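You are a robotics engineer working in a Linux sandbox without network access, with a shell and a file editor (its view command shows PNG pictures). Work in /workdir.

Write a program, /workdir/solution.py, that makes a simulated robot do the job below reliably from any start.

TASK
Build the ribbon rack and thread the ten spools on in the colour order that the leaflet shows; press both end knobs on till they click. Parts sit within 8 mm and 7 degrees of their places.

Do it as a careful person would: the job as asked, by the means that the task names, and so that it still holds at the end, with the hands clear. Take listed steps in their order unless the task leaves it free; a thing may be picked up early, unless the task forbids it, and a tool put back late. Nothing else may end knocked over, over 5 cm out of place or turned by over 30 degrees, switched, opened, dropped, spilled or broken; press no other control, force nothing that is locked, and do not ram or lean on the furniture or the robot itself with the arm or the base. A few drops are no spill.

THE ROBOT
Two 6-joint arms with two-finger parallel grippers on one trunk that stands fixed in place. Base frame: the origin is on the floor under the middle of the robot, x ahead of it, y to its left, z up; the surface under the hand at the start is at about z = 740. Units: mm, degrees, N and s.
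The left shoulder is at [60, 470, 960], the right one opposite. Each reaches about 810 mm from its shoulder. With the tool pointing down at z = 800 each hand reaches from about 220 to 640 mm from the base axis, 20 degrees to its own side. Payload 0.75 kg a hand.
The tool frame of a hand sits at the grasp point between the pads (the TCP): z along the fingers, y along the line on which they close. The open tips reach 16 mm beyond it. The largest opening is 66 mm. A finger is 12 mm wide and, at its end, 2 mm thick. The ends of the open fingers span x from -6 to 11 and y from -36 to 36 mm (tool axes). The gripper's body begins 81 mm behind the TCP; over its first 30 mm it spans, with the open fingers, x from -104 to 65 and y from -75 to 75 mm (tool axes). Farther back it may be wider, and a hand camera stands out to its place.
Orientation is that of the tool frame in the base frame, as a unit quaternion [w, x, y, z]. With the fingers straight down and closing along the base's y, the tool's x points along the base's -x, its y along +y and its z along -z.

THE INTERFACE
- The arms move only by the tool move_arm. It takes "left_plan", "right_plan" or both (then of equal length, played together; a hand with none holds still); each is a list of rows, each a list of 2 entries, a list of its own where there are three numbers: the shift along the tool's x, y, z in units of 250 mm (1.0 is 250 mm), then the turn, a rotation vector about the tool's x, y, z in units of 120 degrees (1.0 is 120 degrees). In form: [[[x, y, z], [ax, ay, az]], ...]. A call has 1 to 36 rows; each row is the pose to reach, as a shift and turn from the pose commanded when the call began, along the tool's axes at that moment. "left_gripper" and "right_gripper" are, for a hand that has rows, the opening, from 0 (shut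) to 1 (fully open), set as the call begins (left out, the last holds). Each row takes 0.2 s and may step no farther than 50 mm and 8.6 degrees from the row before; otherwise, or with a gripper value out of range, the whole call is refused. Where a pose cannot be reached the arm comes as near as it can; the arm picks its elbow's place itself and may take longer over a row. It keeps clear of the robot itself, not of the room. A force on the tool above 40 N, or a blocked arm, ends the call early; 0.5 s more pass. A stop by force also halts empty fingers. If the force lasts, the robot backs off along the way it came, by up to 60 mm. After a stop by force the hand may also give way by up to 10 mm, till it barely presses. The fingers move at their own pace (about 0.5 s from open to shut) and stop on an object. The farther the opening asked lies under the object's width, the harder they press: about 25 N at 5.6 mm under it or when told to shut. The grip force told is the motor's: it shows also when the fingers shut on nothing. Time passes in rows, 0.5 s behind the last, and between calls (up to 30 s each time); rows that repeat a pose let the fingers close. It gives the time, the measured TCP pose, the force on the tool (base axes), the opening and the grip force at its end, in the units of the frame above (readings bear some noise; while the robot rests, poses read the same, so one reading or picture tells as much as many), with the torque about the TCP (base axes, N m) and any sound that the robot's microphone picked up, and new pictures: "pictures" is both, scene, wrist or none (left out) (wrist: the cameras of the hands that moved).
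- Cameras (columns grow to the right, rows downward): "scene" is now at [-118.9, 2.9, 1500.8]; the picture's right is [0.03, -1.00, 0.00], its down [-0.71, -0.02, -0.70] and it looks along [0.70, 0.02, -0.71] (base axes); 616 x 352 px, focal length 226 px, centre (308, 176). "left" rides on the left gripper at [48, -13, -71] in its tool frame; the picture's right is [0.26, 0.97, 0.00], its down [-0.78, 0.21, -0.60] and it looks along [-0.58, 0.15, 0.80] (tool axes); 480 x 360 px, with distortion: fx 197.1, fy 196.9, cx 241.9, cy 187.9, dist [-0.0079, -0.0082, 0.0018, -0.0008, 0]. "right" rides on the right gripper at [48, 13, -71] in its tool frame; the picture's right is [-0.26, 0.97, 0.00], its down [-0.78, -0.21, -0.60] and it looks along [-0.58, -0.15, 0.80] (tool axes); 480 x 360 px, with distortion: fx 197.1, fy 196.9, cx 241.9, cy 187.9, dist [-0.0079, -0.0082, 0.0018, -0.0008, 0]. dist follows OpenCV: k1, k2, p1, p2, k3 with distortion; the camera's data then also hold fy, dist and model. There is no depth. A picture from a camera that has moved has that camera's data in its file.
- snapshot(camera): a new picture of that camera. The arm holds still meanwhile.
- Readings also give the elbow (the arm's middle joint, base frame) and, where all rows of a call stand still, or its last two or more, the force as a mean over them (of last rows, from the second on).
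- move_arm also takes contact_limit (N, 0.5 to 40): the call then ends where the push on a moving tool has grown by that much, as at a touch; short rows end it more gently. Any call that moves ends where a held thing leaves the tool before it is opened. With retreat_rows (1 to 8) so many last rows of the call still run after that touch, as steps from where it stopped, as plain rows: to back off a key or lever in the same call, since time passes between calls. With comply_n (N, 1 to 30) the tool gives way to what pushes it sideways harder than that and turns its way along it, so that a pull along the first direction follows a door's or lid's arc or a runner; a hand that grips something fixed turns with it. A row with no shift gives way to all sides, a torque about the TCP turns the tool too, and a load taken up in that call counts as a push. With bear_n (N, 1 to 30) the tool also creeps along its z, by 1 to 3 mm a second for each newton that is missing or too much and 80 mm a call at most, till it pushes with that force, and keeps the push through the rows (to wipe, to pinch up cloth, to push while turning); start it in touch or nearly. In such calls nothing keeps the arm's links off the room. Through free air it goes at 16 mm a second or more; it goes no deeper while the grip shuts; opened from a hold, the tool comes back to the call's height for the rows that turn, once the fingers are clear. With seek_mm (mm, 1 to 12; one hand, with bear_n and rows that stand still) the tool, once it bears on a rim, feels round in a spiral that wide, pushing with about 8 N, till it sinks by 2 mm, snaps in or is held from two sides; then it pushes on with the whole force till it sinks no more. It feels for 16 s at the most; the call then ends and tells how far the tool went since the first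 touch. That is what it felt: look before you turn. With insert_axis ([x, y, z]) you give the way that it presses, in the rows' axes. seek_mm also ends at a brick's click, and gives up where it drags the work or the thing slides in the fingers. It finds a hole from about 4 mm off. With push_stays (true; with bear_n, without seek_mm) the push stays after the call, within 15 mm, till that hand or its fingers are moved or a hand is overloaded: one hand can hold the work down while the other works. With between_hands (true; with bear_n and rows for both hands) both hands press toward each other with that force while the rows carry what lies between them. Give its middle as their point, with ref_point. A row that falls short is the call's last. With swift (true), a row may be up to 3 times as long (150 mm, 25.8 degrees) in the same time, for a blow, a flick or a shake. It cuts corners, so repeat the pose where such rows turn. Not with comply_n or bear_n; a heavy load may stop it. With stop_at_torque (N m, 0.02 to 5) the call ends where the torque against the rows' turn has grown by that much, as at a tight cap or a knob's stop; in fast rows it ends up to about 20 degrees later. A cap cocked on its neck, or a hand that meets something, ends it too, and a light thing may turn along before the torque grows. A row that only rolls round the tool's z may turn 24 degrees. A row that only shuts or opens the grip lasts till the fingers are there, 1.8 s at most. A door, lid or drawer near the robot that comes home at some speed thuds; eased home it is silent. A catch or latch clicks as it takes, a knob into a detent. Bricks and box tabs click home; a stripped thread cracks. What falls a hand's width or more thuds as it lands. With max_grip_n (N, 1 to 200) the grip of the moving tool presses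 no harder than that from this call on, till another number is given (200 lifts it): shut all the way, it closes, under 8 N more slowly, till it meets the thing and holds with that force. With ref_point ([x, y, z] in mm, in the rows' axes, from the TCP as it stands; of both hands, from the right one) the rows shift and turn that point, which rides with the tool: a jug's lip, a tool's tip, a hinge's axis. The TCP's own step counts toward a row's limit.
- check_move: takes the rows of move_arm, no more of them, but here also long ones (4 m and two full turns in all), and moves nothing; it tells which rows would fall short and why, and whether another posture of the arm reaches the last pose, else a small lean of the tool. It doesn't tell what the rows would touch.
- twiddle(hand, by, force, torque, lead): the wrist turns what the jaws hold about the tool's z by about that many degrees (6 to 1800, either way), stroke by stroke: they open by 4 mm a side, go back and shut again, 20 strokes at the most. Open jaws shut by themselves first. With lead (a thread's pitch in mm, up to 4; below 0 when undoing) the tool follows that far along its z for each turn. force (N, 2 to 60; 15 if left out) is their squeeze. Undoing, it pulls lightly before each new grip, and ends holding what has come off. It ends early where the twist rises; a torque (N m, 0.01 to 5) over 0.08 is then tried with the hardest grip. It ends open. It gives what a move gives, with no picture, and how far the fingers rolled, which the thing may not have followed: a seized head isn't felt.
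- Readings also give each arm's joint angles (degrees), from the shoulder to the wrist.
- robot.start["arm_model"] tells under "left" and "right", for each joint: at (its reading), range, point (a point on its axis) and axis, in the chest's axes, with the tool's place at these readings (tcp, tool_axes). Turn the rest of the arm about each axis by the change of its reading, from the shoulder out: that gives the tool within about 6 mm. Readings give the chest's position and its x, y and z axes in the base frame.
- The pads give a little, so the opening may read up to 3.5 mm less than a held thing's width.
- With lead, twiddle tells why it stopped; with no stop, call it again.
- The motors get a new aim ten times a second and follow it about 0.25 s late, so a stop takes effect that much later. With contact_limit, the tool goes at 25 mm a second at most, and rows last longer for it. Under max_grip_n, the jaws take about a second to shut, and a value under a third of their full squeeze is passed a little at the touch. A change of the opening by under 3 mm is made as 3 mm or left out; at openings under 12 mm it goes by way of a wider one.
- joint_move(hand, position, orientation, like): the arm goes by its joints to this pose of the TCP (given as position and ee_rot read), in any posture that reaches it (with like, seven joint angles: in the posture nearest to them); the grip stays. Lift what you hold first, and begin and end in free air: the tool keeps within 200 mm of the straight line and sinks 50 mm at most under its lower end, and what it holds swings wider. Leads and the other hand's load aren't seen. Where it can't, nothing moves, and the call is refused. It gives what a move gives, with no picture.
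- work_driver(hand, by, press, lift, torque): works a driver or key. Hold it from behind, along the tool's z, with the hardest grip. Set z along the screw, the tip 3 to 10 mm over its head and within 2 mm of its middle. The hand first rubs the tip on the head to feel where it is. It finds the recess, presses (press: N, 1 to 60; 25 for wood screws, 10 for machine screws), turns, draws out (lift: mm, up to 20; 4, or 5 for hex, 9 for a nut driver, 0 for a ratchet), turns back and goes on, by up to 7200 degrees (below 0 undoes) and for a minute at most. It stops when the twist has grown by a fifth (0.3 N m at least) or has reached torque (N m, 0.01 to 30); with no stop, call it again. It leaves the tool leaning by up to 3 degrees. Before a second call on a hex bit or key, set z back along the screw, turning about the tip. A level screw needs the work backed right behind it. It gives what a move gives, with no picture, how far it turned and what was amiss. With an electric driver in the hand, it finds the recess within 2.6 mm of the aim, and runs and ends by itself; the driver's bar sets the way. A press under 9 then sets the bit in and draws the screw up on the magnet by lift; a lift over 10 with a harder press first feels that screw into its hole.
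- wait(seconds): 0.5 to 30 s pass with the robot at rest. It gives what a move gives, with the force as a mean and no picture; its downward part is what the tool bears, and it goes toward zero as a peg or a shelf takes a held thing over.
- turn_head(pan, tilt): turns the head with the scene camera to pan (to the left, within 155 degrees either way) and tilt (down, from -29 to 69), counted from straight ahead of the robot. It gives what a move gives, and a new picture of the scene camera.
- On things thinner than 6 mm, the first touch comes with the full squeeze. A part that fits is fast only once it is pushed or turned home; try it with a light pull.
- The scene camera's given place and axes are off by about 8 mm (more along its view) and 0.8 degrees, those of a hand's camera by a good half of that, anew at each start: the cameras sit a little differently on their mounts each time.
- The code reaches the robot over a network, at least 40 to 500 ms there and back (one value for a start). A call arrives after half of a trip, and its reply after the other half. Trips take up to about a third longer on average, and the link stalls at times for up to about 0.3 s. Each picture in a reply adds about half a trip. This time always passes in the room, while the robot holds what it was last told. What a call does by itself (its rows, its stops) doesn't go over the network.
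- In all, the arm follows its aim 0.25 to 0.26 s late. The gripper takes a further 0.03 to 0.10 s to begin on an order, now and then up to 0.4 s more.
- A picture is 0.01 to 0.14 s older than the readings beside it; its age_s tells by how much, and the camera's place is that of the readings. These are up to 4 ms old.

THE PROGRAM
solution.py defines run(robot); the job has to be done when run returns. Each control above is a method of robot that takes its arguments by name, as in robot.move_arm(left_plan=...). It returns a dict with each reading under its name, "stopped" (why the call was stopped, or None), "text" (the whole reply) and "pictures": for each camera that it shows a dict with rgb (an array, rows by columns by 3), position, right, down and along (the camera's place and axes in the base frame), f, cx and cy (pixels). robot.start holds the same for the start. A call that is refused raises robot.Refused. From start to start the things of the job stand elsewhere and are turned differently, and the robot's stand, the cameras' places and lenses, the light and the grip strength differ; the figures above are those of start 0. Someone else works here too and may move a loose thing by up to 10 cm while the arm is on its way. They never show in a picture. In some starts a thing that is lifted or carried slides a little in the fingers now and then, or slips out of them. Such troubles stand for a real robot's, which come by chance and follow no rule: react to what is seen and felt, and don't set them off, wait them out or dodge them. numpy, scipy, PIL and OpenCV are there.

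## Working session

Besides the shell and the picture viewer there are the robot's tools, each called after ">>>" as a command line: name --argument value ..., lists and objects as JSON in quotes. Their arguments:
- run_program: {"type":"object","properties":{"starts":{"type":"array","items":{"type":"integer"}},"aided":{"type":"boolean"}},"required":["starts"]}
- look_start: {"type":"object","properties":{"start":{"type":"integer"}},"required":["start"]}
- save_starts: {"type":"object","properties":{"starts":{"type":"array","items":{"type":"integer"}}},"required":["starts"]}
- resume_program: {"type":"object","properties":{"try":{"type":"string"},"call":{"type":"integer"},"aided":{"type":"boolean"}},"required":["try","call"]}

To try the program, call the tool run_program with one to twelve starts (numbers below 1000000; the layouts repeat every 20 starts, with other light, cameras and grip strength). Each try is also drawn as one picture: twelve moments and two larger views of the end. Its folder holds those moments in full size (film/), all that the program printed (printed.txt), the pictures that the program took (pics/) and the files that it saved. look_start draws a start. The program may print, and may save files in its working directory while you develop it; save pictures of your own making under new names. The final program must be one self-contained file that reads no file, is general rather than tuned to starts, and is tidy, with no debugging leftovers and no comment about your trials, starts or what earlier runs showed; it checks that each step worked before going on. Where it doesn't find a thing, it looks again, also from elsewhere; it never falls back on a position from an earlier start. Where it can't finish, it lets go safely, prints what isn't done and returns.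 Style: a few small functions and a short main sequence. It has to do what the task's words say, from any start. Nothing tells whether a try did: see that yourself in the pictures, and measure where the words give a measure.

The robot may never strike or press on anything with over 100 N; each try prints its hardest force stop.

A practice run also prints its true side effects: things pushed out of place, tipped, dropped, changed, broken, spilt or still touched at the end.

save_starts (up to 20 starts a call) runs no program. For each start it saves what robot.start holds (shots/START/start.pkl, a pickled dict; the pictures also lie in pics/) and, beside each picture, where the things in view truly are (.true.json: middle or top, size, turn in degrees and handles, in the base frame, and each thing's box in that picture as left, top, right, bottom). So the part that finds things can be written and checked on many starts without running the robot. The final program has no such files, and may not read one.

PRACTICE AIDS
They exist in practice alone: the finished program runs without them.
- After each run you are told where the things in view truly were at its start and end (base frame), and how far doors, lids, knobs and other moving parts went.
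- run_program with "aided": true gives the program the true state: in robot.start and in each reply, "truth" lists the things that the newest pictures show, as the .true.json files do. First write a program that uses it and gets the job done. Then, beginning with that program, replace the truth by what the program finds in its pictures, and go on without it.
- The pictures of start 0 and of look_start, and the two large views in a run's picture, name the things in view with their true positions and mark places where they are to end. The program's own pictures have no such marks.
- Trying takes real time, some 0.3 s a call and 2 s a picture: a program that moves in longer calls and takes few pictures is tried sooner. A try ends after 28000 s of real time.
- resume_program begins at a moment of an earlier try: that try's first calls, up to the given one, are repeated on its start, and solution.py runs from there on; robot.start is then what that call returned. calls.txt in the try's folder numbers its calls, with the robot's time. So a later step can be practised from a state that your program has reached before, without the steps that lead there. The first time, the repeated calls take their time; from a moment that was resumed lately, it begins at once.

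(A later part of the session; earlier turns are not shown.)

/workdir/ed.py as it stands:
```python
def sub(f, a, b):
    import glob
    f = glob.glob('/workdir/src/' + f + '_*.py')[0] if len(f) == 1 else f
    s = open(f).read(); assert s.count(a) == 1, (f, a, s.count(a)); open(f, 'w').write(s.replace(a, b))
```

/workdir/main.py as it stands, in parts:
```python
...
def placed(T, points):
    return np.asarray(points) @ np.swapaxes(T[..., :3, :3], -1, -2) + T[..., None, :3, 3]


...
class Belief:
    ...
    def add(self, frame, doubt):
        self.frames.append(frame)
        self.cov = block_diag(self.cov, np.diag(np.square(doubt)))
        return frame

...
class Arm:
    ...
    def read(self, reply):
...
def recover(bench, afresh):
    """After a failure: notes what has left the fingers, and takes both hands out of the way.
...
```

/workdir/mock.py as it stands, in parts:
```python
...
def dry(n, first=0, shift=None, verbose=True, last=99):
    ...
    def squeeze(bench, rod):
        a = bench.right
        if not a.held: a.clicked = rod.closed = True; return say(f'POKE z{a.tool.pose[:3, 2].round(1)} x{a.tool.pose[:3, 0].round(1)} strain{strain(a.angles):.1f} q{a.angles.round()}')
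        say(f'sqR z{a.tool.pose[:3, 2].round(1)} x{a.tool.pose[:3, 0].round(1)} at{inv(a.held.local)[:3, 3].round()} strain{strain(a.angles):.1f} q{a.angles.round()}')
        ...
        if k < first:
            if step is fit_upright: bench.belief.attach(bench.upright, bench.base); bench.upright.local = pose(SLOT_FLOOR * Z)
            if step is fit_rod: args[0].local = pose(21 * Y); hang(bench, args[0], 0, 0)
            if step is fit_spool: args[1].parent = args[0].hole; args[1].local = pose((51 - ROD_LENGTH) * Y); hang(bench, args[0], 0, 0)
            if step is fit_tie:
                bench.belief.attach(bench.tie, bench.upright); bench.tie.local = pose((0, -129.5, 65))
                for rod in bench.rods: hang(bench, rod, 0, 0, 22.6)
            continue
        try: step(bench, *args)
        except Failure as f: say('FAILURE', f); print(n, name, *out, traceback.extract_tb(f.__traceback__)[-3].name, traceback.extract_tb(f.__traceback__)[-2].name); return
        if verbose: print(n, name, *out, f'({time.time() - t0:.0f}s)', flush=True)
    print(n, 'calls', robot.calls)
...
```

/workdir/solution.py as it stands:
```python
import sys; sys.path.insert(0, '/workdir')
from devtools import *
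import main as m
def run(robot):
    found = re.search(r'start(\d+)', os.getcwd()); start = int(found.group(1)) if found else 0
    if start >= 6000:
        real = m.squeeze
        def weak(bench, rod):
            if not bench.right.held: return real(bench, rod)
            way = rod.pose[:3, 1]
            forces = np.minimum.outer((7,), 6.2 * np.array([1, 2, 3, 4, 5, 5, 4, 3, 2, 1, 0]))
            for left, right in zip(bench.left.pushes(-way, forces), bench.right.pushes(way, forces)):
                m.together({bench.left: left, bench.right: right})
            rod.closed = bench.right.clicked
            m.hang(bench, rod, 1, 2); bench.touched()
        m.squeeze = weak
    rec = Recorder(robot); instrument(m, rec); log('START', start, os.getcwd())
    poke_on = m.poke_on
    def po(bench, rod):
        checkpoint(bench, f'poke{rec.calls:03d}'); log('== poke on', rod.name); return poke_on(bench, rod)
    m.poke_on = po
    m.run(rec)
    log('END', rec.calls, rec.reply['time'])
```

```bash
cd /workdir; cat src/b_belief.py src/c_vision.py
```

```text
# ---------------------------------------------------------------- what is believed

class Frame:
    """A node of the tree. Six numbers of the filter's state correct its pose within its parent."""

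    def __init__(self, name, parent, local=np.eye(4), shapes=()):
        self.name, self.parent, self.local, self.shapes = name, parent, local, shapes

    @property
    def pose(self):
        return self.parent.pose @ self.local if self.parent else self.local

    def twists(self):
        return twists(self.pose)

    def correct(self, step):
        self.local = self.local @ stepped(step)

    def rides_on(self, other):
        return self is other or self.parent is not None and self.parent.rides_on(other)

    def distance(self, points):
        """How far world points lie outside this frame's shapes."""
        points = placed(inv(self.pose), points)
        return np.min([shape.distance(points) for shape in self.shapes], axis=0)


class Camera(Frame):
    """A camera's frame, with the colour casts of its pictures so far."""

    def __init__(self, name, parent, local=np.eye(4)):
        super().__init__(name, parent, local)
        self.casts = []


def spread(mm, degrees):
    return np.r_[np.broadcast_to(mm, 3), np.broadcast_to(degrees, 3)].astype(float)


class Belief:
    """All frames and the covariance of their errors."""

    def __init__(self):
        self.frames, self.cov = [], np.zeros((0, 0))

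    def add(self, frame, doubt):
        self.frames.append(frame)
        self.cov = block_diag(self.cov, np.diag(np.square(doubt)))
        return frame

    def span(self, frame):
        start = 6 * self.frames.index(frame)
        return slice(start, start + 6)

    def jacobian(self, frame):
        """The world twist of a frame for each number of the state."""
        J = np.zeros((6, len(self.cov)))
        while frame:
            J[:, self.span(frame)] = frame.twists()
            frame = frame.parent
        return J

    def relative(self, frame, other):
        """The same as seen from another frame, as shifts and turns along the first one's axes."""
        return solve(twists(frame.pose), self.jacobian(frame) - self.jacobian(other))

    def correct(self, step):
        for frame, part in zip(self.frames, step.reshape(-1, 6)):
            if part.any():
                frame.correct(part)

    def save(self):
        return [dict(vars(frame)) for frame in self.frames]

    def restore(self, saved):
        for frame, values in zip(self.frames, saved):
            vars(frame).update(values)

    def loosen(self, frame, doubt, keep=1., axes=None):
        """Adds doubt about a frame, along its own axes or others, after scaling down the doubt that there was."""
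        span = self.span(frame)
        self.cov[span] *= keep
        self.cov[:, span] *= keep
        steps = doubt * (np.eye(6) if axes is None else solve(twists(frame.pose), twists(axes)))
        self.cov[span, span] += steps @ steps.T

    def attach(self, frame, parent):
        """Lets a frame ride on another parent from now on."""
        change = np.eye(len(self.cov))
        change[self.span(frame)] = self.relative(frame, parent)
        self.cov = change @ self.cov @ change.T
        frame.local, frame.parent = inv(parent.pose) @ frame.pose, parent

    def put(self, frame, T, doubt):
        frame.local = inv(frame.parent.pose) @ T if frame.parent else T
        self.loosen(frame, doubt, keep=0)

    def bodies(self):
        return [frame for frame in self.frames if frame.shapes]


def render(bodies, eye, rays):
    """Casts rays at several bodies: reach, paint and face of what each meets first."""
    nearest = cast([], eye, rays)
    for k, body in enumerate(bodies):
        T = body.pose
        reach, paint, face = cast(body.shapes, (eye - T[:3, 3]) @ T[:3, :3], rays @ T[:3, :3])
        first = reach < nearest[0]
        for whole, part in zip(nearest, (reach, paint, face + 100 * k)):
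            whole[first] = part[first]
    return nearest


# ---------------------------------------------------------------- pictures

def tint(rgb):
    """Colours as log(red / green), log(blue / green) and log brightness."""
    level = np.log(rgb + 6)
    return np.stack([level[..., 0] - level[..., 1], level[..., 2] - level[..., 1], level.mean(-1)], -1)


def likeness(tints, paint):
    """How well tints suit a paint, from 0 to 1. Darkness counts less, since it may be shade."""
    off = (tints - PAINT_MEAN[paint]) / PAINT_SPREAD[paint]
    off[..., 2] *= np.where(off[..., 2] < 0, .6, 1)
    return np.exp(-(off ** 2).sum(-1) / 3)


def camera_pose(shot):
    T = np.eye(4)
    T[:3, :3] = Rotation.from_matrix(np.transpose([shot["right"], shot["down"], shot["along"]])).as_matrix()
    T[:3, 3] = shot["position"]
    return T


class Picture:
    """One picture with its lens and its colour cast."""
    STEP = 3

    def __init__(self, shot, camera):
        self.camera, self.rgb = camera, shot["rgb"].astype(np.float32)
        self.size = np.array(self.rgb.shape[1::-1])
        self.focal = np.array([shot["f"], shot.get("fy", shot["f"])])
        self.centre = np.array([shot["cx"], shot["cy"]]) - .5
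        self.dist = np.array(shot.get("dist", np.zeros(5)), float)
        self.pose, self.casts = camera.pose, camera.casts
        tints = self.coarse()[1].reshape(-1, 3)
        bright = tints[tints[:, 2] > np.median(tints[:, 2]) - .3]
        self.cast = np.median(self.casts, axis=0) if self.casts else np.median(bright, axis=0) - (.02, -.02, .25)

    def project(self, points):
        """The pixels of world points; those behind the camera fall outside the picture."""
        seen = (points - self.pose[:3, 3]) @ self.pose[:3, :3]
        x, y = np.moveaxis(np.clip(seen[..., :2] / np.maximum(seen[..., 2:], 1e-6), -2, 2), -1, 0)
        k1, k2, p1, p2, k3 = self.dist
        r = np.minimum(x * x + y * y, 3)
        radial = 1 + r * (k1 + r * (k2 + r * k3))
        return self.centre + self.focal * np.stack([x * radial + 2 * p1 * x * y + p2 * (r + 2 * x * x),
                                                    y * radial + 2 * p2 * x * y + p1 * (r + 2 * y * y)], -1)

    def inside(self, pixels, border=3):
        return ((pixels > border) & (pixels < self.size - 1 - border)).all(-1)

    def colours(self, pixels):
        if not pixels.size:
            return np.zeros(pixels.shape[:2] + (3,))
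        return cv2.remap(self.rgb, pixels.astype(np.float32), None, cv2.INTER_LINEAR,
                         borderMode=cv2.BORDER_REPLICATE)

    def coarse(self):
        """A thinned grid of pixels: their rays in the world and their tints."""
        pixels = np.stack(np.meshgrid(*[np.arange(1., n, self.STEP) for n in self.size]), -1)
        flat = cv2.undistortPoints(((pixels - self.centre) / self.focal).reshape(-1, 1, 2), np.eye(3), self.dist)
        rays = unit(np.c_[flat[:, 0], np.ones(len(flat))]) @ self.pose[:3, :3].T
        return rays, tint(cv2.blur(self.rgb, (self.STEP, self.STEP))[1::self.STEP, 1::self.STEP])

    def balance(self, bodies):
        """Takes the cast from the mat, where enough of it shows. Its hue is the same in all of a camera's pictures."""
        rays, tints = self.coarse()
        paint = render(bodies, self.pose[:3, 3], rays[::7])[1]
        mat = tints.reshape(-1, 3)[::7][paint == PAINT["mat"]]
        if len(mat) > 30:
            self.casts = self.camera.casts + [np.median(mat, axis=0) - PAINT_MEAN[PAINT["mat"]]]
            self.cast = np.r_[np.median(self.casts, axis=0)[:2], self.casts[-1][2]]


class Evidence:
    """What a picture says for poses of one body: colours that nothing else explains, and outlines."""

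    def __init__(self, picture, body, others):
        self.picture, self.body, self.others, picture.pose = picture, body, others, picture.camera.pose
        rays, tints = picture.coarse()
        tints = tints - picture.cast
        depth, paint, _ = (a.reshape(tints.shape[:2]) for a in render(others, picture.pose[:3, 3], rays))
        explained = np.where(paint == PAINT["any"], .3, likeness(tints, paint))
        self.depth, self.gain = depth, np.zeros((len(PAINTS),) + depth.shape)
        for own in np.unique(body.skin[2]):
            self.gain[own] = cv2.GaussianBlur(likeness(tints, own) - explained, (0, 0), .6)
        smooth = cv2.GaussianBlur(np.log(picture.rgb + 20), (0, 0), .8)
        slope = cv2.Sobel(smooth, -1, 1, 0) + 1j * cv2.Sobel(smooth, -1, 0, 1)
        grain = (slope ** 2).sum(-1) / ((abs(slope) ** 2).sum(-1) + .05)
        self.grain = cv2.GaussianBlur(grain.real, (0, 0), 1) + 1j * cv2.GaussianBlur(grain.imag, (0, 0), 1)

    def sample(self, points):
        """Pixels of points, their cells in the thinned grid, and whether they are in sight."""
        exact = self.picture.project(points)
        pixels = np.clip(exact, 0, self.picture.size - 2)
        cells = tuple(np.moveaxis((pixels[..., ::-1] + .5) // Picture.STEP, -1, 0).astype(int))
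        near = norm(points - self.picture.pose[:3, 3], axis=-1) < self.depth[cells] + 10
        return pixels, cells, near & self.picture.inside(exact)

    def colour(self, poses, every=1):
        """The gain in colour and the area in sight, both as shares of the area that faces the camera."""
        points, normals, paints = (column[::every] for column in self.body.skin)
        points = placed(poses, points)
        area = np.maximum(np.sum((self.picture.pose[:3, 3] - points) @ poses[:, :3, :3] * normals, -1), 0)
        area /= area.sum(-1, keepdims=True) + 1e-9
        _, cells, seen = self.sample(points)
        return (area * seen * self.gain[(paints,) + cells]).sum(-1), (area * seen).sum(-1)

    def relief(self, poses):
        """How well the darker paints on each face of the body, such as a bore, lie on darker pixels."""
        points, normals, paints = self.body.skin
        due, alike = PAINT_MEAN[paints, 2], normals @ normals.T > 0
        due = due - alike @ due / alike.sum(1)
        points = placed(poses, points)
        area = np.maximum(np.sum(unit(self.picture.pose[:3, 3] - points) @ poses[:, :3, :3] * normals, -1), 0)
        pixels, _, seen = self.sample(points)
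        weights = area * due * (seen | (area * due == 0)).all(-1, keepdims=True) / area.sum(-1, keepdims=True)
        return (weights * (tint(self.picture.colours(pixels))[..., 2] - .2 * due)).sum(-1)

    def outline(self, poses, every=1):
        """How well the picture's edges run along those of the body, from -1 to 1."""
        eye = placed(inv(poses[0]), self.picture.pose[None, :3, 3])[0]
        points, tangents = edges_of(self.body.model, eye)
        some = np.linspace(0, len(points) - 1, 140 // every).astype(int)
        pixels, _, seen = self.sample(placed(poses, points[some]))
        run = unit(self.picture.project(placed(poses, points[some] + tangents[some] / 10)) - pixels) @ (1, 1j)
        grain = self.grain[tuple(np.moveaxis(pixels[..., ::-1] + .5, -1, 0).astype(int))]
        return (-(grain * run.conj() ** 2).real * seen).mean(-1)


def merit(evidences, poses, every=1):
    """What several pictures say for each pose, by the part of the body that they show."""
    total, sight = 0, .7
    for evidence in evidences:
        gain, seen = evidence.colour(poses, every)
        total, sight = total + gain + evidence.outline(poses, every), sight + seen
    return total / sight


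def sift(evidences, poses):
    """The best pose near some poses, by keeping ever fewer of them and shaking those."""
    for count, every, jitter in ((3000, 23, 4), (500, 7, 2.5), (120, 3, 1.5), (80, 1, 1), (60, 1, .5)):
        poses = poses[np.argsort(-merit(evidences, poses, every))[:count]]
        steps = RANDOM.normal(size=(3, count, 6)) * spread(jitter, (jitter / 5, jitter / 5, jitter))
        shaken = pose(poses[:, :3, 3] + steps[..., :3], steps[..., 3:]) @ pose(-poses[:, :3, 3]) @ poses
        poses = np.concatenate([poses, *shaken])
    return poses[merit(evidences, poses).argmax()]


def climb(score, cov, count=200, rounds=9):
    """The step that scores best within a Gaussian doubt, by the cross-entropy method."""
    values, vectors = np.linalg.eigh(cov)
    scale = vectors * np.sqrt(np.maximum(values, 0))
    mean, shape = np.zeros(len(cov)), 1.5 * np.eye(len(cov))
    for _ in range(rounds):
        draws = RANDOM.multivariate_normal(mean, shape, count)
        best = draws[np.argsort(.002 * (draws ** 2).sum(1) - score(draws @ scale.T))[:count // 8]]
        mean, shape = best.mean(0), .8 * np.cov(best.T) + .2 * shape
    return scale @ mean


# ---------------------------------------------------------------- fitting edges

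class Edges:
    """The samples of model edges that a picture should show, and the picture's edge beside each."""
    CREASED, WEIGHTS = [PAINT["white"], PAINT["wood"]], (2, 2, .35)

    def __init__(self, picture, bodies, wanted):
        self.picture, self.wanted, eye = picture, wanted, picture.pose[:3, 3]
        found = []
        for k, body in enumerate(wanted):
            T = body.pose
            points, tangents = edges_of(body.shapes, (eye - T[:3, 3]) @ T[:3, :3])
            found.append((np.full(len(points), k), points, placed(T, points), tangents @ T[:3, :3].T))
        owner, local, points, tangents = (np.concatenate(column) for column in zip(*found))
        rays = unit(points - eye)
        across = np.cross(rays, tangents)
        keep = picture.inside(picture.project(points), 5) & (norm(across, axis=1) > .12)
        owner, local, points, rays, across = owner[keep], local[keep], points[keep], rays[keep], unit(across[keep])
        beside = unit(rays + np.array([-1.4, -.15, .15, 1.4])[:, None, None] * across / picture.focal[0])
        reach, paint, face = (a.reshape(4, -1) for a in render(bodies, eye, beside.reshape(-1, 3)))
        keep = (reach[1:3].max(0) > norm(points - eye, axis=1) - .6) & (paint != PAINT["hand"]).all(0)
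        hands = [body for body in bodies if body.shapes[0].paint == PAINT["hand"]]
        for side in (-6, 6):
            keep &= np.isinf(render(hands, eye, unit(rays + side * across / picture.focal[0]))[0])
        keep &= (paint[0] == paint[1]) & (paint[2] == paint[3])
        contrast = norm((PAINT_MEAN[paint[0]] - PAINT_MEAN[paint[3]]) * self.WEIGHTS, axis=1) > .15
        keep &= np.where(paint[0] == paint[3], (face[0] != face[3]) & np.isin(paint[0], self.CREASED),
                         contrast | (paint[0] * paint[3] == PAINT["any"]))
        self.outward = (np.sign(np.minimum(reach[3], 1e4) - np.minimum(reach[0], 1e4)) * (paint[0] != paint[3]))[keep]
        self.owner, self.local, self.paints = owner[keep], local[keep], paint[::3, keep, None]
        self.pixels = picture.project(points[keep])
        self.tolerance = np.maximum(.5 * picture.focal[0] / norm(points[keep] - eye, axis=1), 1)
        run = unit(picture.project(points[keep] + np.cross(across[keep], rays[keep]) / 10) - self.pixels)
        self.normals = run[:, ::-1] * (-1, 1)

    def match(self, reach):
        """Looks up to `reach` pixels to each side of each sample for an edge between the right colours."""
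        offsets = np.arange(-21, 22) / 2
        line = self.pixels[:, None] + offsets[:, None] * self.normals[:, None]
        run = self.normals[:, None, ::-1] * (1, -1)
        rgb = np.mean([self.picture.colours(line + k * run) for k in (-.8, 0, .8)], axis=0)
        tints, offsets = tint(rgb) - self.picture.cast, offsets[4:-4]
        steep = norm(rgb[:, 6:-2] - rgb[:, 2:-6], axis=2)
        before, after = self.paints
        change = tints[:, 8:] - tints[:, :-8]
        due = unit((PAINT_MEAN[after] - PAINT_MEAN[before]) * self.WEIGHTS)
        known = (before != after) & (before * after != 0)
        fit = np.where(known, np.maximum((unit(change * self.WEIGHTS) * due).sum(2), 0), 1)
        fit *= np.tanh(norm(change * (2, 2, 1), axis=2) / .4) * np.exp(-.5 * (offsets / reach[:, None]) ** 2)
        fit *= (.25 + likeness(tints[:, :-8], before)) * (.25 + likeness(tints[:, 8:], after))
        peaks = (steep[:, 1:-1] >= steep[:, :-2]) & (steep[:, 1:-1] > np.maximum(steep[:, 2:], 6))
        fit = fit[:, 1:-1] * peaks * (abs(offsets[1:-1]) <= reach[:, None])
        rows, best = np.arange(len(fit)), fit.argmax(1)
        left, top, right = (steep[rows, best + k] for k in range(3))
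        shift = offsets[best + 1] + np.clip(.25 * (left - right) / np.minimum(left - 2 * top + right, -1e-6), -1, 1)
        self.found = self.pixels + shift[:, None] * self.normals
        self.weights = np.where(fit[rows, best] > .08, np.minimum(fit[rows, best], 1), 0)

    def linear(self, k, body):
        """For one body's samples: which they are, their pixels per world twist, and how far off each lies."""
        own = np.flatnonzero(self.owner == k)
        points = placed(body.pose, self.local[own])
        pixels = self.picture.project(points + np.vstack([np.zeros(3), .01 * np.eye(3)])[:, None])
        slope = 100 * ((pixels[1:] - pixels[0]) * self.normals[own]).sum(-1).T
        return own, np.c_[slope, np.cross(points, slope)], ((self.found[own] - pixels[0]) * self.normals[own]).sum(1)


def polish(evidences, T):
    """Fits a lying body's pose to its edges in several pictures. Returns that pose and a score for it."""
    for reach in (3., 2., 1.5):
        body = Frame("candidate", None, T, evidences[0].body.model)
        information, pull, found = np.diag((.05, .05, 2, 2, 2, .02)), np.zeros(6), [False]
        for evidence in evidences:
            edges = Edges(evidence.picture, evidence.others + [body], [body])
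            edges.match(np.full(len(edges.owner), reach))
            _, rows, miss = edges.linear(0, body)
            rows = rows @ twists(pose(T[:3, 3]))
            weighted = rows.T * edges.weights / (1 + miss ** 2)
            information, pull = information + weighted @ rows, pull + weighted @ miss
            found += list((edges.weights > 0) & (abs(miss) < edges.tolerance))
        step = solve(information, pull)
        T = pose(T[:3, 3] + step[:3], step[3:]) @ pose(-T[:3, 3]) @ T
    return T, np.mean(found) + (merit(evidences, T[None]) + sum(e.relief(T[None]) for e in evidences))[0]


class Fit:
    """One update of the filter by one picture. `agreement` tells for each body how many of its edge
    samples were due in the picture and which share of them was found."""

    def __init__(self, belief, picture):
        self.belief, self.picture, self.before = belief, picture, belief.save()
        self.state = self.result = np.zeros(len(belief.cov))
        self.cov, self.searched = belief.cov.copy(), False
        self.agreement, self.colour, self.present, self.absent = {}, {}, set(), set()

    def move(self, state):
        self.belief.restore(self.before)
        self.belief.correct(state)
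        self.state, self.picture.pose = state, self.picture.camera.pose

    def doubt(self, body):
        """How many pixels the body may lie from where it is drawn."""
        points = placed(body.pose, body.skin[0][::5])
        points = points[self.picture.inside(self.picture.project(points), -20)]
        J = self.belief.jacobian(body) - self.belief.jacobian(self.picture.camera)
        moves = np.dstack([np.zeros((len(points), 1, 1)) + np.eye(3), np.cross(points[:, None], np.eye(3))])
        mm = np.sqrt(np.einsum("nij,jk,nik->n", moves, J @ self.cov @ J.T, moves))
        pixels = mm / norm(points - self.picture.pose[:3, 3], axis=1) * self.picture.focal[0]
        return np.median(pixels) if len(points) else 0

    def search(self, body):
        """Brings a body near its place in the picture, from wherever the doubt allows."""
        others = [other for other in self.belief.bodies() if not other.rides_on(body)]
        evidence = Evidence(self.picture, body, others)
        J = self.belief.relative(body, self.picture.camera)
        cov = J @ self.cov @ J.T
        step = climb(lambda steps: merit([evidence], body.pose @ stepped(steps)), cov)
        self.move(self.state + self.cov @ J.T @ solve(cov + 1e-6 * np.eye(6), step))

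    def solve(self, edges, scale, ignored=()):
        """One Gauss-Newton step toward the matched edges."""
        prior = self.belief.cov
        information, pull = np.zeros_like(prior), np.zeros(len(prior))
        camera = self.belief.jacobian(self.picture.camera)
        for k, body in enumerate(edges.wanted):
            own, rows, miss = edges.linear(k, body)
            weights = edges.weights[own] / (1 + (miss / scale[own]) ** 2) ** 1.5
            if body not in ignored:
                found = (weights > 0) & (abs(miss) < edges.tolerance[own])
                self.agreement[body] = len(own), found.sum() / max(len(own), 1)
            if len(own) > 5 and body not in ignored:
                weights *= 4 / (1 + weights.sum() / 50)
                J = self.belief.jacobian(body) - camera
                swell = weights * edges.outward[own]  # blur may widen or narrow the whole outline
                weighted = rows.T * weights - np.outer(rows.T @ swell, swell) / (swell @ edges.outward[own] + 10)
                information += J.T @ weighted @ rows @ J
                pull += J.T @ weighted @ miss
        cov = solve(np.eye(len(prior)) + prior @ information, prior)
        self.cov = (cov + cov.T) / 2
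        self.move(self.cov @ (pull + information @ self.state))

    def refine(self, wanted):
        """Fits some bodies by their edges. Those that the picture doesn't bear out are left as they were."""
        doubts = np.clip([2.5 * self.doubt(body) for body in wanted], 3, 8)
        for share in (1, .6, .3):
            edges = Edges(self.picture, self.belief.bodies(), wanted)
            reach = np.maximum(share * doubts, 2)[edges.owner]
            edges.match(reach)
            for sharpness in (2, 3, 4):
                self.solve(edges, reach / sharpness)
        self.solve(edges, reach / 3, [body for body in wanted if self.agreement[body][1] < .4])

    def run(self, kit, parts):
        """Works out the update and leaves the belief as it was."""
        self.searched = self.doubt(kit) > 4
        if self.searched:
            self.search(kit)
            self.picture.balance(self.belief.bodies())
            self.refine([kit, parts[0]])
        self.picture.balance(self.belief.bodies())
        for part in parts:
            if self.doubt(part) > 5:
                self.search(part)
        self.refine([kit] + parts)
        self.judge()
        self.result = self.state
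        self.move(0 * self.state)
        return self

    def apply(self):
        self.move(self.result)
        self.belief.cov = self.cov
        return self

    def tally(self, part):
        """How many samples were due, and how many were found, on a part and on all that rides on it."""
        return sum(np.array([count, count * share])
                   for body, (count, share) in self.agreement.items() if body.rides_on(part))

    def judge(self):
        """Sorts the bodies that should show clearly into those that are there and those that are not."""
        bodies = self.belief.bodies()
        rays, tints = self.picture.coarse()
        _, paint, face = render(bodies, self.picture.pose[:3, 3], rays)
        alike = likeness(tints.reshape(-1, 3) - self.picture.cast, paint)
        for body, (count, share) in self.agreement.items():
            cells = (face // 100 == bodies.index(body)) & (paint != PAINT["any"])
            if count >= 15 and cells.sum() >= 10:
                self.colour[body] = colour = alike[cells].mean()
                if share >= .4 and colour > .35:
                    self.present.add(body)
                elif share < .3 or colour < .25:
                    self.absent.add(body)
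```

```bash
cd /workdir; python - <<'E'
from ed import sub
sub('mock.py', """        a = bench.right
        if not a.held""", """        a = bench.right; rod.squeezes += 1
        if not a.held""")
sub('mock.py', """        try: step(bench, *args)
""", """        try:
            for _ in range(4):
                try: step(bench, *args); break
                except Failure as f:
                    if 'does not click' not in str(f): raise
                    knob = args[0].knob; knob.shapes = knob.model; recover(bench, False)
                    knob.local[2, 3] -= placed(knob.local, knob.corners)[:, 2].min()
                    say('\\n    PUT', knob.local[:3, 3].round(), knob.local[:3, 1].round(1))
""")
E
(timeout 500 python mock.py 5,17,0 14 > m1.txt 2>&1 &) ; timeout 500 python mock.py 9,1,7 14 > m2.txt 2>&1; sleep 20; cut -c1-330 m1.txt m2.txt
```

```text
5 far knob L:w20,z[-0.30.-1.] stinf R:w24,z[0.30.9-0.2] st2.4 clampL z[-0.  -0.6 -0.8] at[ 0. 15.  7.] strain0.0 q[43. 75.] sqR z[ 0.8  0.5 -0.4] x[ 0.4 -0.9 -0.3] at[ -3. -10. -12.] strain1.6 q[ 53.  68.  42. -71.  19.   5.] viewL:190[-0.2-0.5-0.8] 
    PUT [-176. -142.   12.] [ 0.9  0.4 -0. ] R:w24,z[0.50.2-0.9] st2.5 clampL z[-0.  -0.6 -0.8] at[ 0. 15.  7.] strain0.0 q[43. 75.] sqR z[ 0.7  0.5 -0.4] x[ 0.4 -0.9 -0.3] at[ -0. -10. -12.] strain1.6 q[ 53.  68.  42. -71.  18.   5.] viewL:190[-0.2-0.5-0.8] 
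    PUT [-147. -149.   12.] [ 0.  1. -0.] R:w24,z[-0.0.5-0.9] st2.6 clampL z[-0.  -0.6 -0.8] at[ 0. 15.  7.] strain0.0 q[43. 75.] sqR z[ 0.7  0.5 -0.4] x[ 0.4 -0.9 -0.3] at[ -1. -10. -12.] strain1.6 q[ 53.  68.  42. -70.  18.   5.] clampL z[-0.  -0.6 -0.8] at[ 0. 15.  7.] strain0.0 q[43. 75.] POKE z[ 0.4  0.8 -0.5] x[ 0.5 -0.6 -
5 near knob L:w20,z[-0.30.-1.] stinf R:w24,z[-0.20.9-0.3] st0.4 clampL z[-0.  -0.6 -0.8] at[ 0. 15.  7.] strain0.0 q[ 29. 101.] sqR z[ 0.4  0.5 -0.8] x[-0.2  0.9  0.5] at[  1.  -6. -10.] strain0.1 q[ 54.  61.  41.   2.  39. 136.] viewL:257[-0.4-0.4-0.8] 
    PUT [ -44. -212.   12.] [ 1.   0.3 -0. ] R:w24,z[0.50.2-0.9] st0.3 clampL z[ 0.  -0.6 -0.8] at[ 0. 15.  7.] strain0.0 q[ 29. 101.] sqR z[ 0.4  0.5 -0.8] x[-0.2  0.9  0.5] at[  2.  -9. -10.] strain0.1 q[ 53.  60.  43.   2.  38. 136.] viewL:190[-0.5-0.6-0.7] 
    PUT [-169. -149.   12.] [-0.5  0.9  0. ] R:w24,z[-0.20.5-0.9] st0.2 clampL z[ 0.  -0.6 -0.8] at[ 0. 15.  7.] strain0.0 q[ 29. 101.] sqR z[ 0.4  0.5 -0.8] x[-0.2  0.9  0.5] at[  3. -10. -12.] strain0.0 q[ 53.  60.  44.   2.  38. 135.] clampL z[-0.  -0.6 -0.8] at[ 0. 15.  7.] strain0.0 q[ 29. 101.] POKE z[ 0.1  0.8 -0.6] x[-0.
5 last check viewL:260[0.1-0.2-1.] viewL:260[0.30.4-0.8] (7s)
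5 calls 264
17 far knob L:w20,z[-0.30.-1.] stinf R:w24,z[-0.1.-0.1] st0.3 clampL z[ 0.1 -0.6 -0.8] at[-1. 15.  7.] strain0.0 q[56. 50.] sqR z[ 0.6  0.3 -0.8] x[ 0.2 -1.  -0.2] at[ -2.  -3. -11.] strain0.0 q[ 40.  58.  48. -16.  37. -46.] viewL:257[-0.-0.7-0.7] 
    PUT [-184. -147.   12.] [ 0.7 -0.7  0. ] R:w24,z[0.2-0.2-1.] st0.2 clampL z[ 0.1 -0.6 -0.8] at[-1. 15.  7.] strain0.0 q[56. 50.] sqR z[ 0.6  0.3 -0.8] x[-0.2  1.   0.2] at[ -1.  -6. -11.] strain0.0 q[ 40.  57.  49. -15.  37. 135.] viewL:256[0.-0.6-0.8] 
    PUT [-171. -154.   12.] [ 0.3 -0.9 -0. ] R:w24,z[0.1-0.2-1.] st0.2 clampL z[ 0.1 -0.6 -0.8] at[-1. 15.  7.] strain0.0 q[56. 50.] sqR z[ 0.6  0.3 -0.8] x[-0.2  1.   0.2] at[ -0.  -6. -12.] strain0.0 q[ 40.  57.  49. -16.  37. 134.] clampL z[ 0.1 -0.6 -0.8] at[-1. 15.  7.] strain0.0 q[56. 50.] POKE z[ 0.2  0.8 -0.6] x[ 0.3 -0.
17 near knob L:w20,z[-0.30.-1.] stinf R:w24,z[-0.1.-0.1] st0.1 clampL z[ 0.  -0.6 -0.8] at[ 0. 15.  7.] strain0.0 q[44. 73.] sqR z[ 0.2  0.3 -0.9] x[ 0.1 -1.  -0.3] at[ -2.  -3. -11.] strain0.0 q[ 41.  53.  51.   5.  57. -53.] viewL:256[0.8-0.4-0.5] 
    PUT [-192. -152.   12.] [-1.  -0.2 -0. ] R:w24,z[-0.0.-1.] st0.2 clampL z[ 0.  -0.6 -0.8] at[ 0. 15.  7.] strain0.0 q[44. 73.] sqR z[ 0.4  0.  -0.9] x[-0. -1. -0.] at[ -4.  -3. -12.] strain0.0 q[ 48.  55.  48. -20.  61. -35.] viewL:257[-0.3-0.7-0.7] 
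    PUT [-162. -149.   12.] [ 0.7 -0.7  0. ] R:w24,z[0.-0.-1.] st0.2 clampL z[ 0.  -0.6 -0.8] at[ 0. 15.  7.] strain0.0 q[44. 73.] sqR z[ 0.4  0.  -0.9] x[ 0. -1. -0.] at[ -3.  -3. -12.] strain0.0 q[ 48.  55.  48. -19.  61. -35.] clampL z[ 0.  -0.6 -0.8] at[ 0. 15.  7.] strain0.0 q[44. 73.] POKE z[-0.   0.8 -0.6] x[-0.   0.6  0.
17 last check viewL:260[0.1-0.2-1.] viewL:259[0.50.2-0.8] (5s)
17 calls 330
0 far knob L:w20,z[-0.30.-1.] stinf R:w24,z[-0.1.-0.1] st0.1 clampL z[-0.  -0.6 -0.8] at[ 0. 15.  7.] strain0.0 q[38. 84.] sqR z[ 0.3  0.3 -0.9] x[ 0.1 -1.  -0.3] at[ -2.  -3. -11.] strain0.0 q[ 47.  56.  45.  -2.  55. -45.] viewL:256[-0.4-0.7-0.6] 
    PUT [-164. -144.   12.] [0.4 0.9 0. ] R:w24,z[0.10.2-1.] st0.1 clampL z[-0.  -0.6 -0.8] at[ 0. 15.  7.] strain0.0 q[38. 84.] sqR z[ 0.3  0.3 -0.9] x[ 0.1 -1.  -0.3] at[ -2.  -6. -11.] strain0.0 q[ 47.  56.  46.  -2.  54. -45.] viewL:256[-0.4-0.7-0.6] 
    PUT [ -34. -203.   12.] [0.8 0.6 0. ] R:w24,z[0.20.2-1.] st0.1 clampL z[-0.  -0.6 -0.8] at[ 0. 15.  7.] strain0.0 q[38. 84.] sqR z[ 0.3  0.3 -0.9] x[ 0.1 -1.  -0.3] at[ -2.  -6. -11.] strain0.0 q[ 47.  56.  46.  -2.  54. -45.] clampL z[-0.  -0.6 -0.8] at[ 0. 15.  7.] strain0.0 q[38. 84.] POKE z[ 0.   0.8 -0.6] x[0.  0.6 0.8]
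9 far knob L:w20,z[-0.30.-1.] stinf R:w24,z[-0.21.-0.2] st0.7 clampL z[ 0.2 -0.5 -0.9] at[-1. 14.  8.] strain0.0 q[52. 57.] sqR z[ 0.5  0.5 -0.7] x[-0.3  0.9  0.4] at[ -0.  -6. -10.] strain0.2 q[ 39.  62.  43.   8.  29. 114.] viewL:257[0.1-0.4-0.9] 
    PUT [-126. -148.   12.] [-0.1  1.  -0. ] R:w24,z[-0.0.5-0.9] st0.6 clampL z[-0.  -0.6 -0.8] at[ 0. 16.  7.] strain0.0 q[59. 46.] sqR z[ 0.5  0.5 -0.7] x[-0.3  0.9  0.4] at[  1.  -9. -10.] strain0.1 q[ 39.  62.  44.   9.  29. 114.] viewL:256[0.1-0.4-0.9] 
    PUT [-147. -149.   12.] [-0.  1. -0.] R:w24,z[0.0.5-0.9] st0.6 clampL z[-0.  -0.6 -0.8] at[ 0. 16.  7.] strain0.0 q[59. 46.] sqR z[ 0.5  0.5 -0.7] x[-0.3  0.9  0.4] at[ -0.  -9. -10.] strain0.1 q[ 39.  62.  44.   9.  29. 114.] clampL z[ 0.  -0.6 -0.8] at[ 0. 16.  7.] strain0.0 q[59. 46.] POKE z[ 0.3  0.8 -0.5] x[0.6 0.3 0.8]
9 near knob L:w20,z[-0.3-0.-1.] stinf R:w24,z[-0.1.-0.1] st0.1 clampL z[ 0.  -0.6 -0.8] at[ 0. 15.  7.] strain0.0 q[41. 79.] sqR z[ 0.4  0.3 -0.9] x[ 0.1 -1.  -0.2] at[ -2.  -3. -11.] strain0.0 q[ 47.  56.  48.  -8.  49. -42.] viewL:257[-0.3-0.6-0.7] 
    PUT [-190. -149.   12.] [ 0.9 -0.4  0. ] R:w24,z[0.2-0.1-1.] st0.1 clampL z[-0.  -0.6 -0.8] at[ 0. 15.  7.] strain0.0 q[41. 80.] sqR z[ 0.4  0.3 -0.9] x[-0.1  1.   0.2] at[ -2.  -7. -11.] strain0.0 q[ 47.  55.  49.  -8.  48. 138.] viewL:257[-0.3-0.6-0.7] 
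    PUT [-195. -147.   12.] [ 1.  -0.1  0. ] R:w24,z[0.3-0.-1.] st0.1 clampL z[-0.  -0.6 -0.8] at[ 0. 15.  7.] strain0.0 q[41. 80.] sqR z[ 0.4  0.3 -0.9] x[-0.1  1.   0.2] at[ -2.  -7. -11.] strain0.0 q[ 47.  55.  49.  -8.  48. 138.] clampL z[-0.  -0.6 -0.8] at[ 0. 15.  7.] strain0.0 q[41. 80.] POKE z[ 0.   0.8 -0.6] x[0.  0.6 0
9 last check viewL:260[0.1-0.2-1.] viewL:260[0.50.3-0.8] (7s)
9 calls 262
1 far knob R:w24,z[0.10.5-0.9] st0.1 clampL z[ 0.  -0.6 -0.8] at[ 0. 15.  7.] strain0.0 q[46. 69.] sqR z[-0.   0.5 -0.9] x[-0.   0.9  0.5] at[ -1. -10.  12.] strain0.0 q[ 30.  45.  68.  33.  54. 103.] viewL:257[0.6-0.-0.8] 
    PUT [ -12. -183.   12.] [-0.1  1.   0. ] R:w24,z[-0.0.3-1.] st0.1 clampL z[ 0.  -0.6 -0.8] at[ 0. 15.  7.] strain0.0 q[46. 69.] sqR z[ 0.   0.3 -1. ] x[-0.   1.   0.3] at[-1. -6. 11.] strain0.0 q[ 35.  50.  55.  14.  66. 120.] viewL:256[0.6-0.3-0.7] 
    PUT [  16. -207.   12.] [0.9 0.3 0. ] R:w24,z[0.20.1-1.] st0.1 clampL z[ 0.  -0.6 -0.8] at[ 0. 15.  7.] strain0.0 q[46. 69.] sqR z[-0.   0.3 -1. ] x[ 0.  -1.  -0.3] at[ 0. -6. 12.] strain0.0 q[ 35.  50.  55.  14.  66. -60.] clampL z[ 0.  -0.6 -0.8] at[ 0. 15.  7.] strain0.0 q[46. 69.] POKE z[-0.   0.8 -0.6] x[-0.   0.6  0.8]
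1 near knob L:w20,z[-0.30.-1.] stinf R:w24,z[0.21.-0.1] st0.1 clampL z[ 0.  -0.6 -0.8] at[ 0. 15.  7.] strain0.0 q[34. 93.] sqR z[-0.   0.3 -1. ] x[ 0.  -1.  -0.3] at[ -2.  -3. -11.] strain0.0 q[ 41.  36.  81.  15.  53. -57.] viewL:256[0.6-0.3-0.8] 
    PUT [-192. -153.   12.] [-1.  -0.2 -0. ] R:w24,z[-0.0.-1.] st0.2 clampL z[ 0.  -0.6 -0.8] at[ 0. 15.  7.] strain0.0 q[34. 93.] sqR z[ 0.  0. -1.] x[ 0. -1. -0.] at[ -1.  -3. -12.] strain0.0 q[ 45.  42.  69.   1.  68. -45.] viewL:257[0.7-0.4-0.5] 
    PUT [-162. -148.   12.] [ 0.7 -0.7 -0. ] R:w24,z[0.0.-1.] st0.2 clampL z[ 0.  -0.6 -0.8] at[ 0. 15.  7.] strain0.0 q[34. 93.] sqR z[ 0.  0. -1.] x[ 0. -1. -0.] at[  0.  -3. -12.] strain0.0 q[ 45.  42.  69.   1.  69. -46.] clampL z[ 0.  -0.6 -0.8] at[ 0. 15.  7.] strain0.0 q[34. 93.] POKE z[-0.   0.8 -0.6] x[-0.   0.6  0.8] s
1 last check viewR:260[0.20.1-1.] viewR:260[-0.30.5-0.8] (9s)
1 calls 316
7 far knob L:w20,z[-0.30.-1.] stinf R:w24,z[-0.21.-0.2] st0.8 clampL z[-0.  -0.6 -0.8] at[ 0. 15.  7.] strain0.0 q[35. 91.] sqR z[ 0.5  0.5 -0.7] x[-0.3  0.9  0.4] at[  0.  -6. -10.] strain0.3 q[ 53.  63.  40. -12.  31. 141.] viewL:190[-0.1-0.4-0.9] 
    PUT [-167. -150.   12.] [-0.3  0.9  0. ] R:w24,z[-0.20.5-0.9] st0.6 clampL z[ 0.  -0.6 -0.8] at[ 0. 15.  7.] strain0.0 q[35. 91.] sqR z[ 0.5  0.5 -0.7] x[-0.3  0.9  0.4] at[ -2.  -9. -10.] strain0.2 q[ 53.  63.  42. -11.  30. 140.] viewL:190[-0.3-0.6-0.8] 
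    PUT [ -34. -204.   12.] [ 0.8  0.6 -0. ] R:w24,z[0.40.3-0.9] st0.6 clampL z[-0.  -0.6 -0.8] at[ 0. 15.  7.] strain0.0 q[35. 91.] sqR z[ 0.5  0.5 -0.7] x[ 0.3 -0.9 -0.4] at[ -3. -10. -12.] strain0.1 q[ 53.  62.  43. -12.  30. -39.] clampL z[ 0.  -0.6 -0.8] at[ 0. 15.  7.] strain0.0 q[35. 91.] POKE z[ 0.2  0.8 -0.6] x[ 0.3 -0.
```

```bash
cd /workdir; cp main.py solution.py; cp main.py main_056.py; cp -r src src_056; awk 'length > 120' solution.py | wc -l; python -m pyflakes solution.py 2>&1 | head; python - <<'E'
import ast, re
src = open('/workdir/solution.py').read(); tree = ast.parse(src)
names = set()
for n in ast.walk(tree):
    if isinstance(n, (ast.FunctionDef, ast.ClassDef)): names.add(n.name)
for n in tree.body:
    if isinstance(n, ast.Assign):
        names |= {x.id for t in n.targets for x in ast.walk(t) if isinstance(x, ast.Name)}
print([n for n in names if len(re.findall(r'\b' + n + r'\b', src)) < 2])
attrs = {n.attr for n in ast.walk(tree) if isinstance(n, ast.Attribute) and isinstance(n.ctx, ast.Store)}
loads = {n.attr for n in ast.walk(tree) if isinstance(n, ast.Attribute) and isinstance(n.ctx, ast.Load)}
print(attrs - loads)
E
```

```text
0
python3.13: No module named pyflakes
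['__enter__', '__exit__']
{'force'}
```

```bash
cd /workdir && grep -n "\.force" main.py; grep -n "self.opening, self.force" -B8 -A8 src/d_arm.py; wc main.py; cmp main.py solution.py; cat build.sh
```

```text
902:        self.opening, self.force = reply[self.side + "_opening"], np.array(reply[self.side + "_contact_force"])
107-
108-    def read(self, reply):
109-        angles = joint_angles(inv(self.origin) @ self.read_pose(reply))
110-        keep = np.exp(-norm((angles - self.angles) * LEVERS) / 300 - .005)
111-        self.tool.correct((keep - 1) * gap(self.tool.local, np.eye(4)))
112-        self.belief.loosen(self.tool, self.PLAY * np.sqrt(1 - keep ** 2), keep)
113-        self.joints.angles = angles
114-        self.joints.correct(0)
115:        self.opening, self.force = reply[self.side + "_opening"], np.array(reply[self.side + "_contact_force"])
116-        self.tool.shapes, self.shot = hand_shapes(round(self.opening)), reply["pictures"].get(self.side)
117-
118-    def call(self, control, **arguments):
119-        try:
120-            reply = getattr(self.robot, control)(**arguments)
121-        except self.robot.Refused as refusal:
122-            raise Failure(f"the robot refused a move: {refusal}") from None
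123-        for arm in (self, self.other):
  2231  13096 105621 main.py
#!/bin/sh
cd /workdir && cat src/[a-z]_*.py > main.py && python -c "import main"
```

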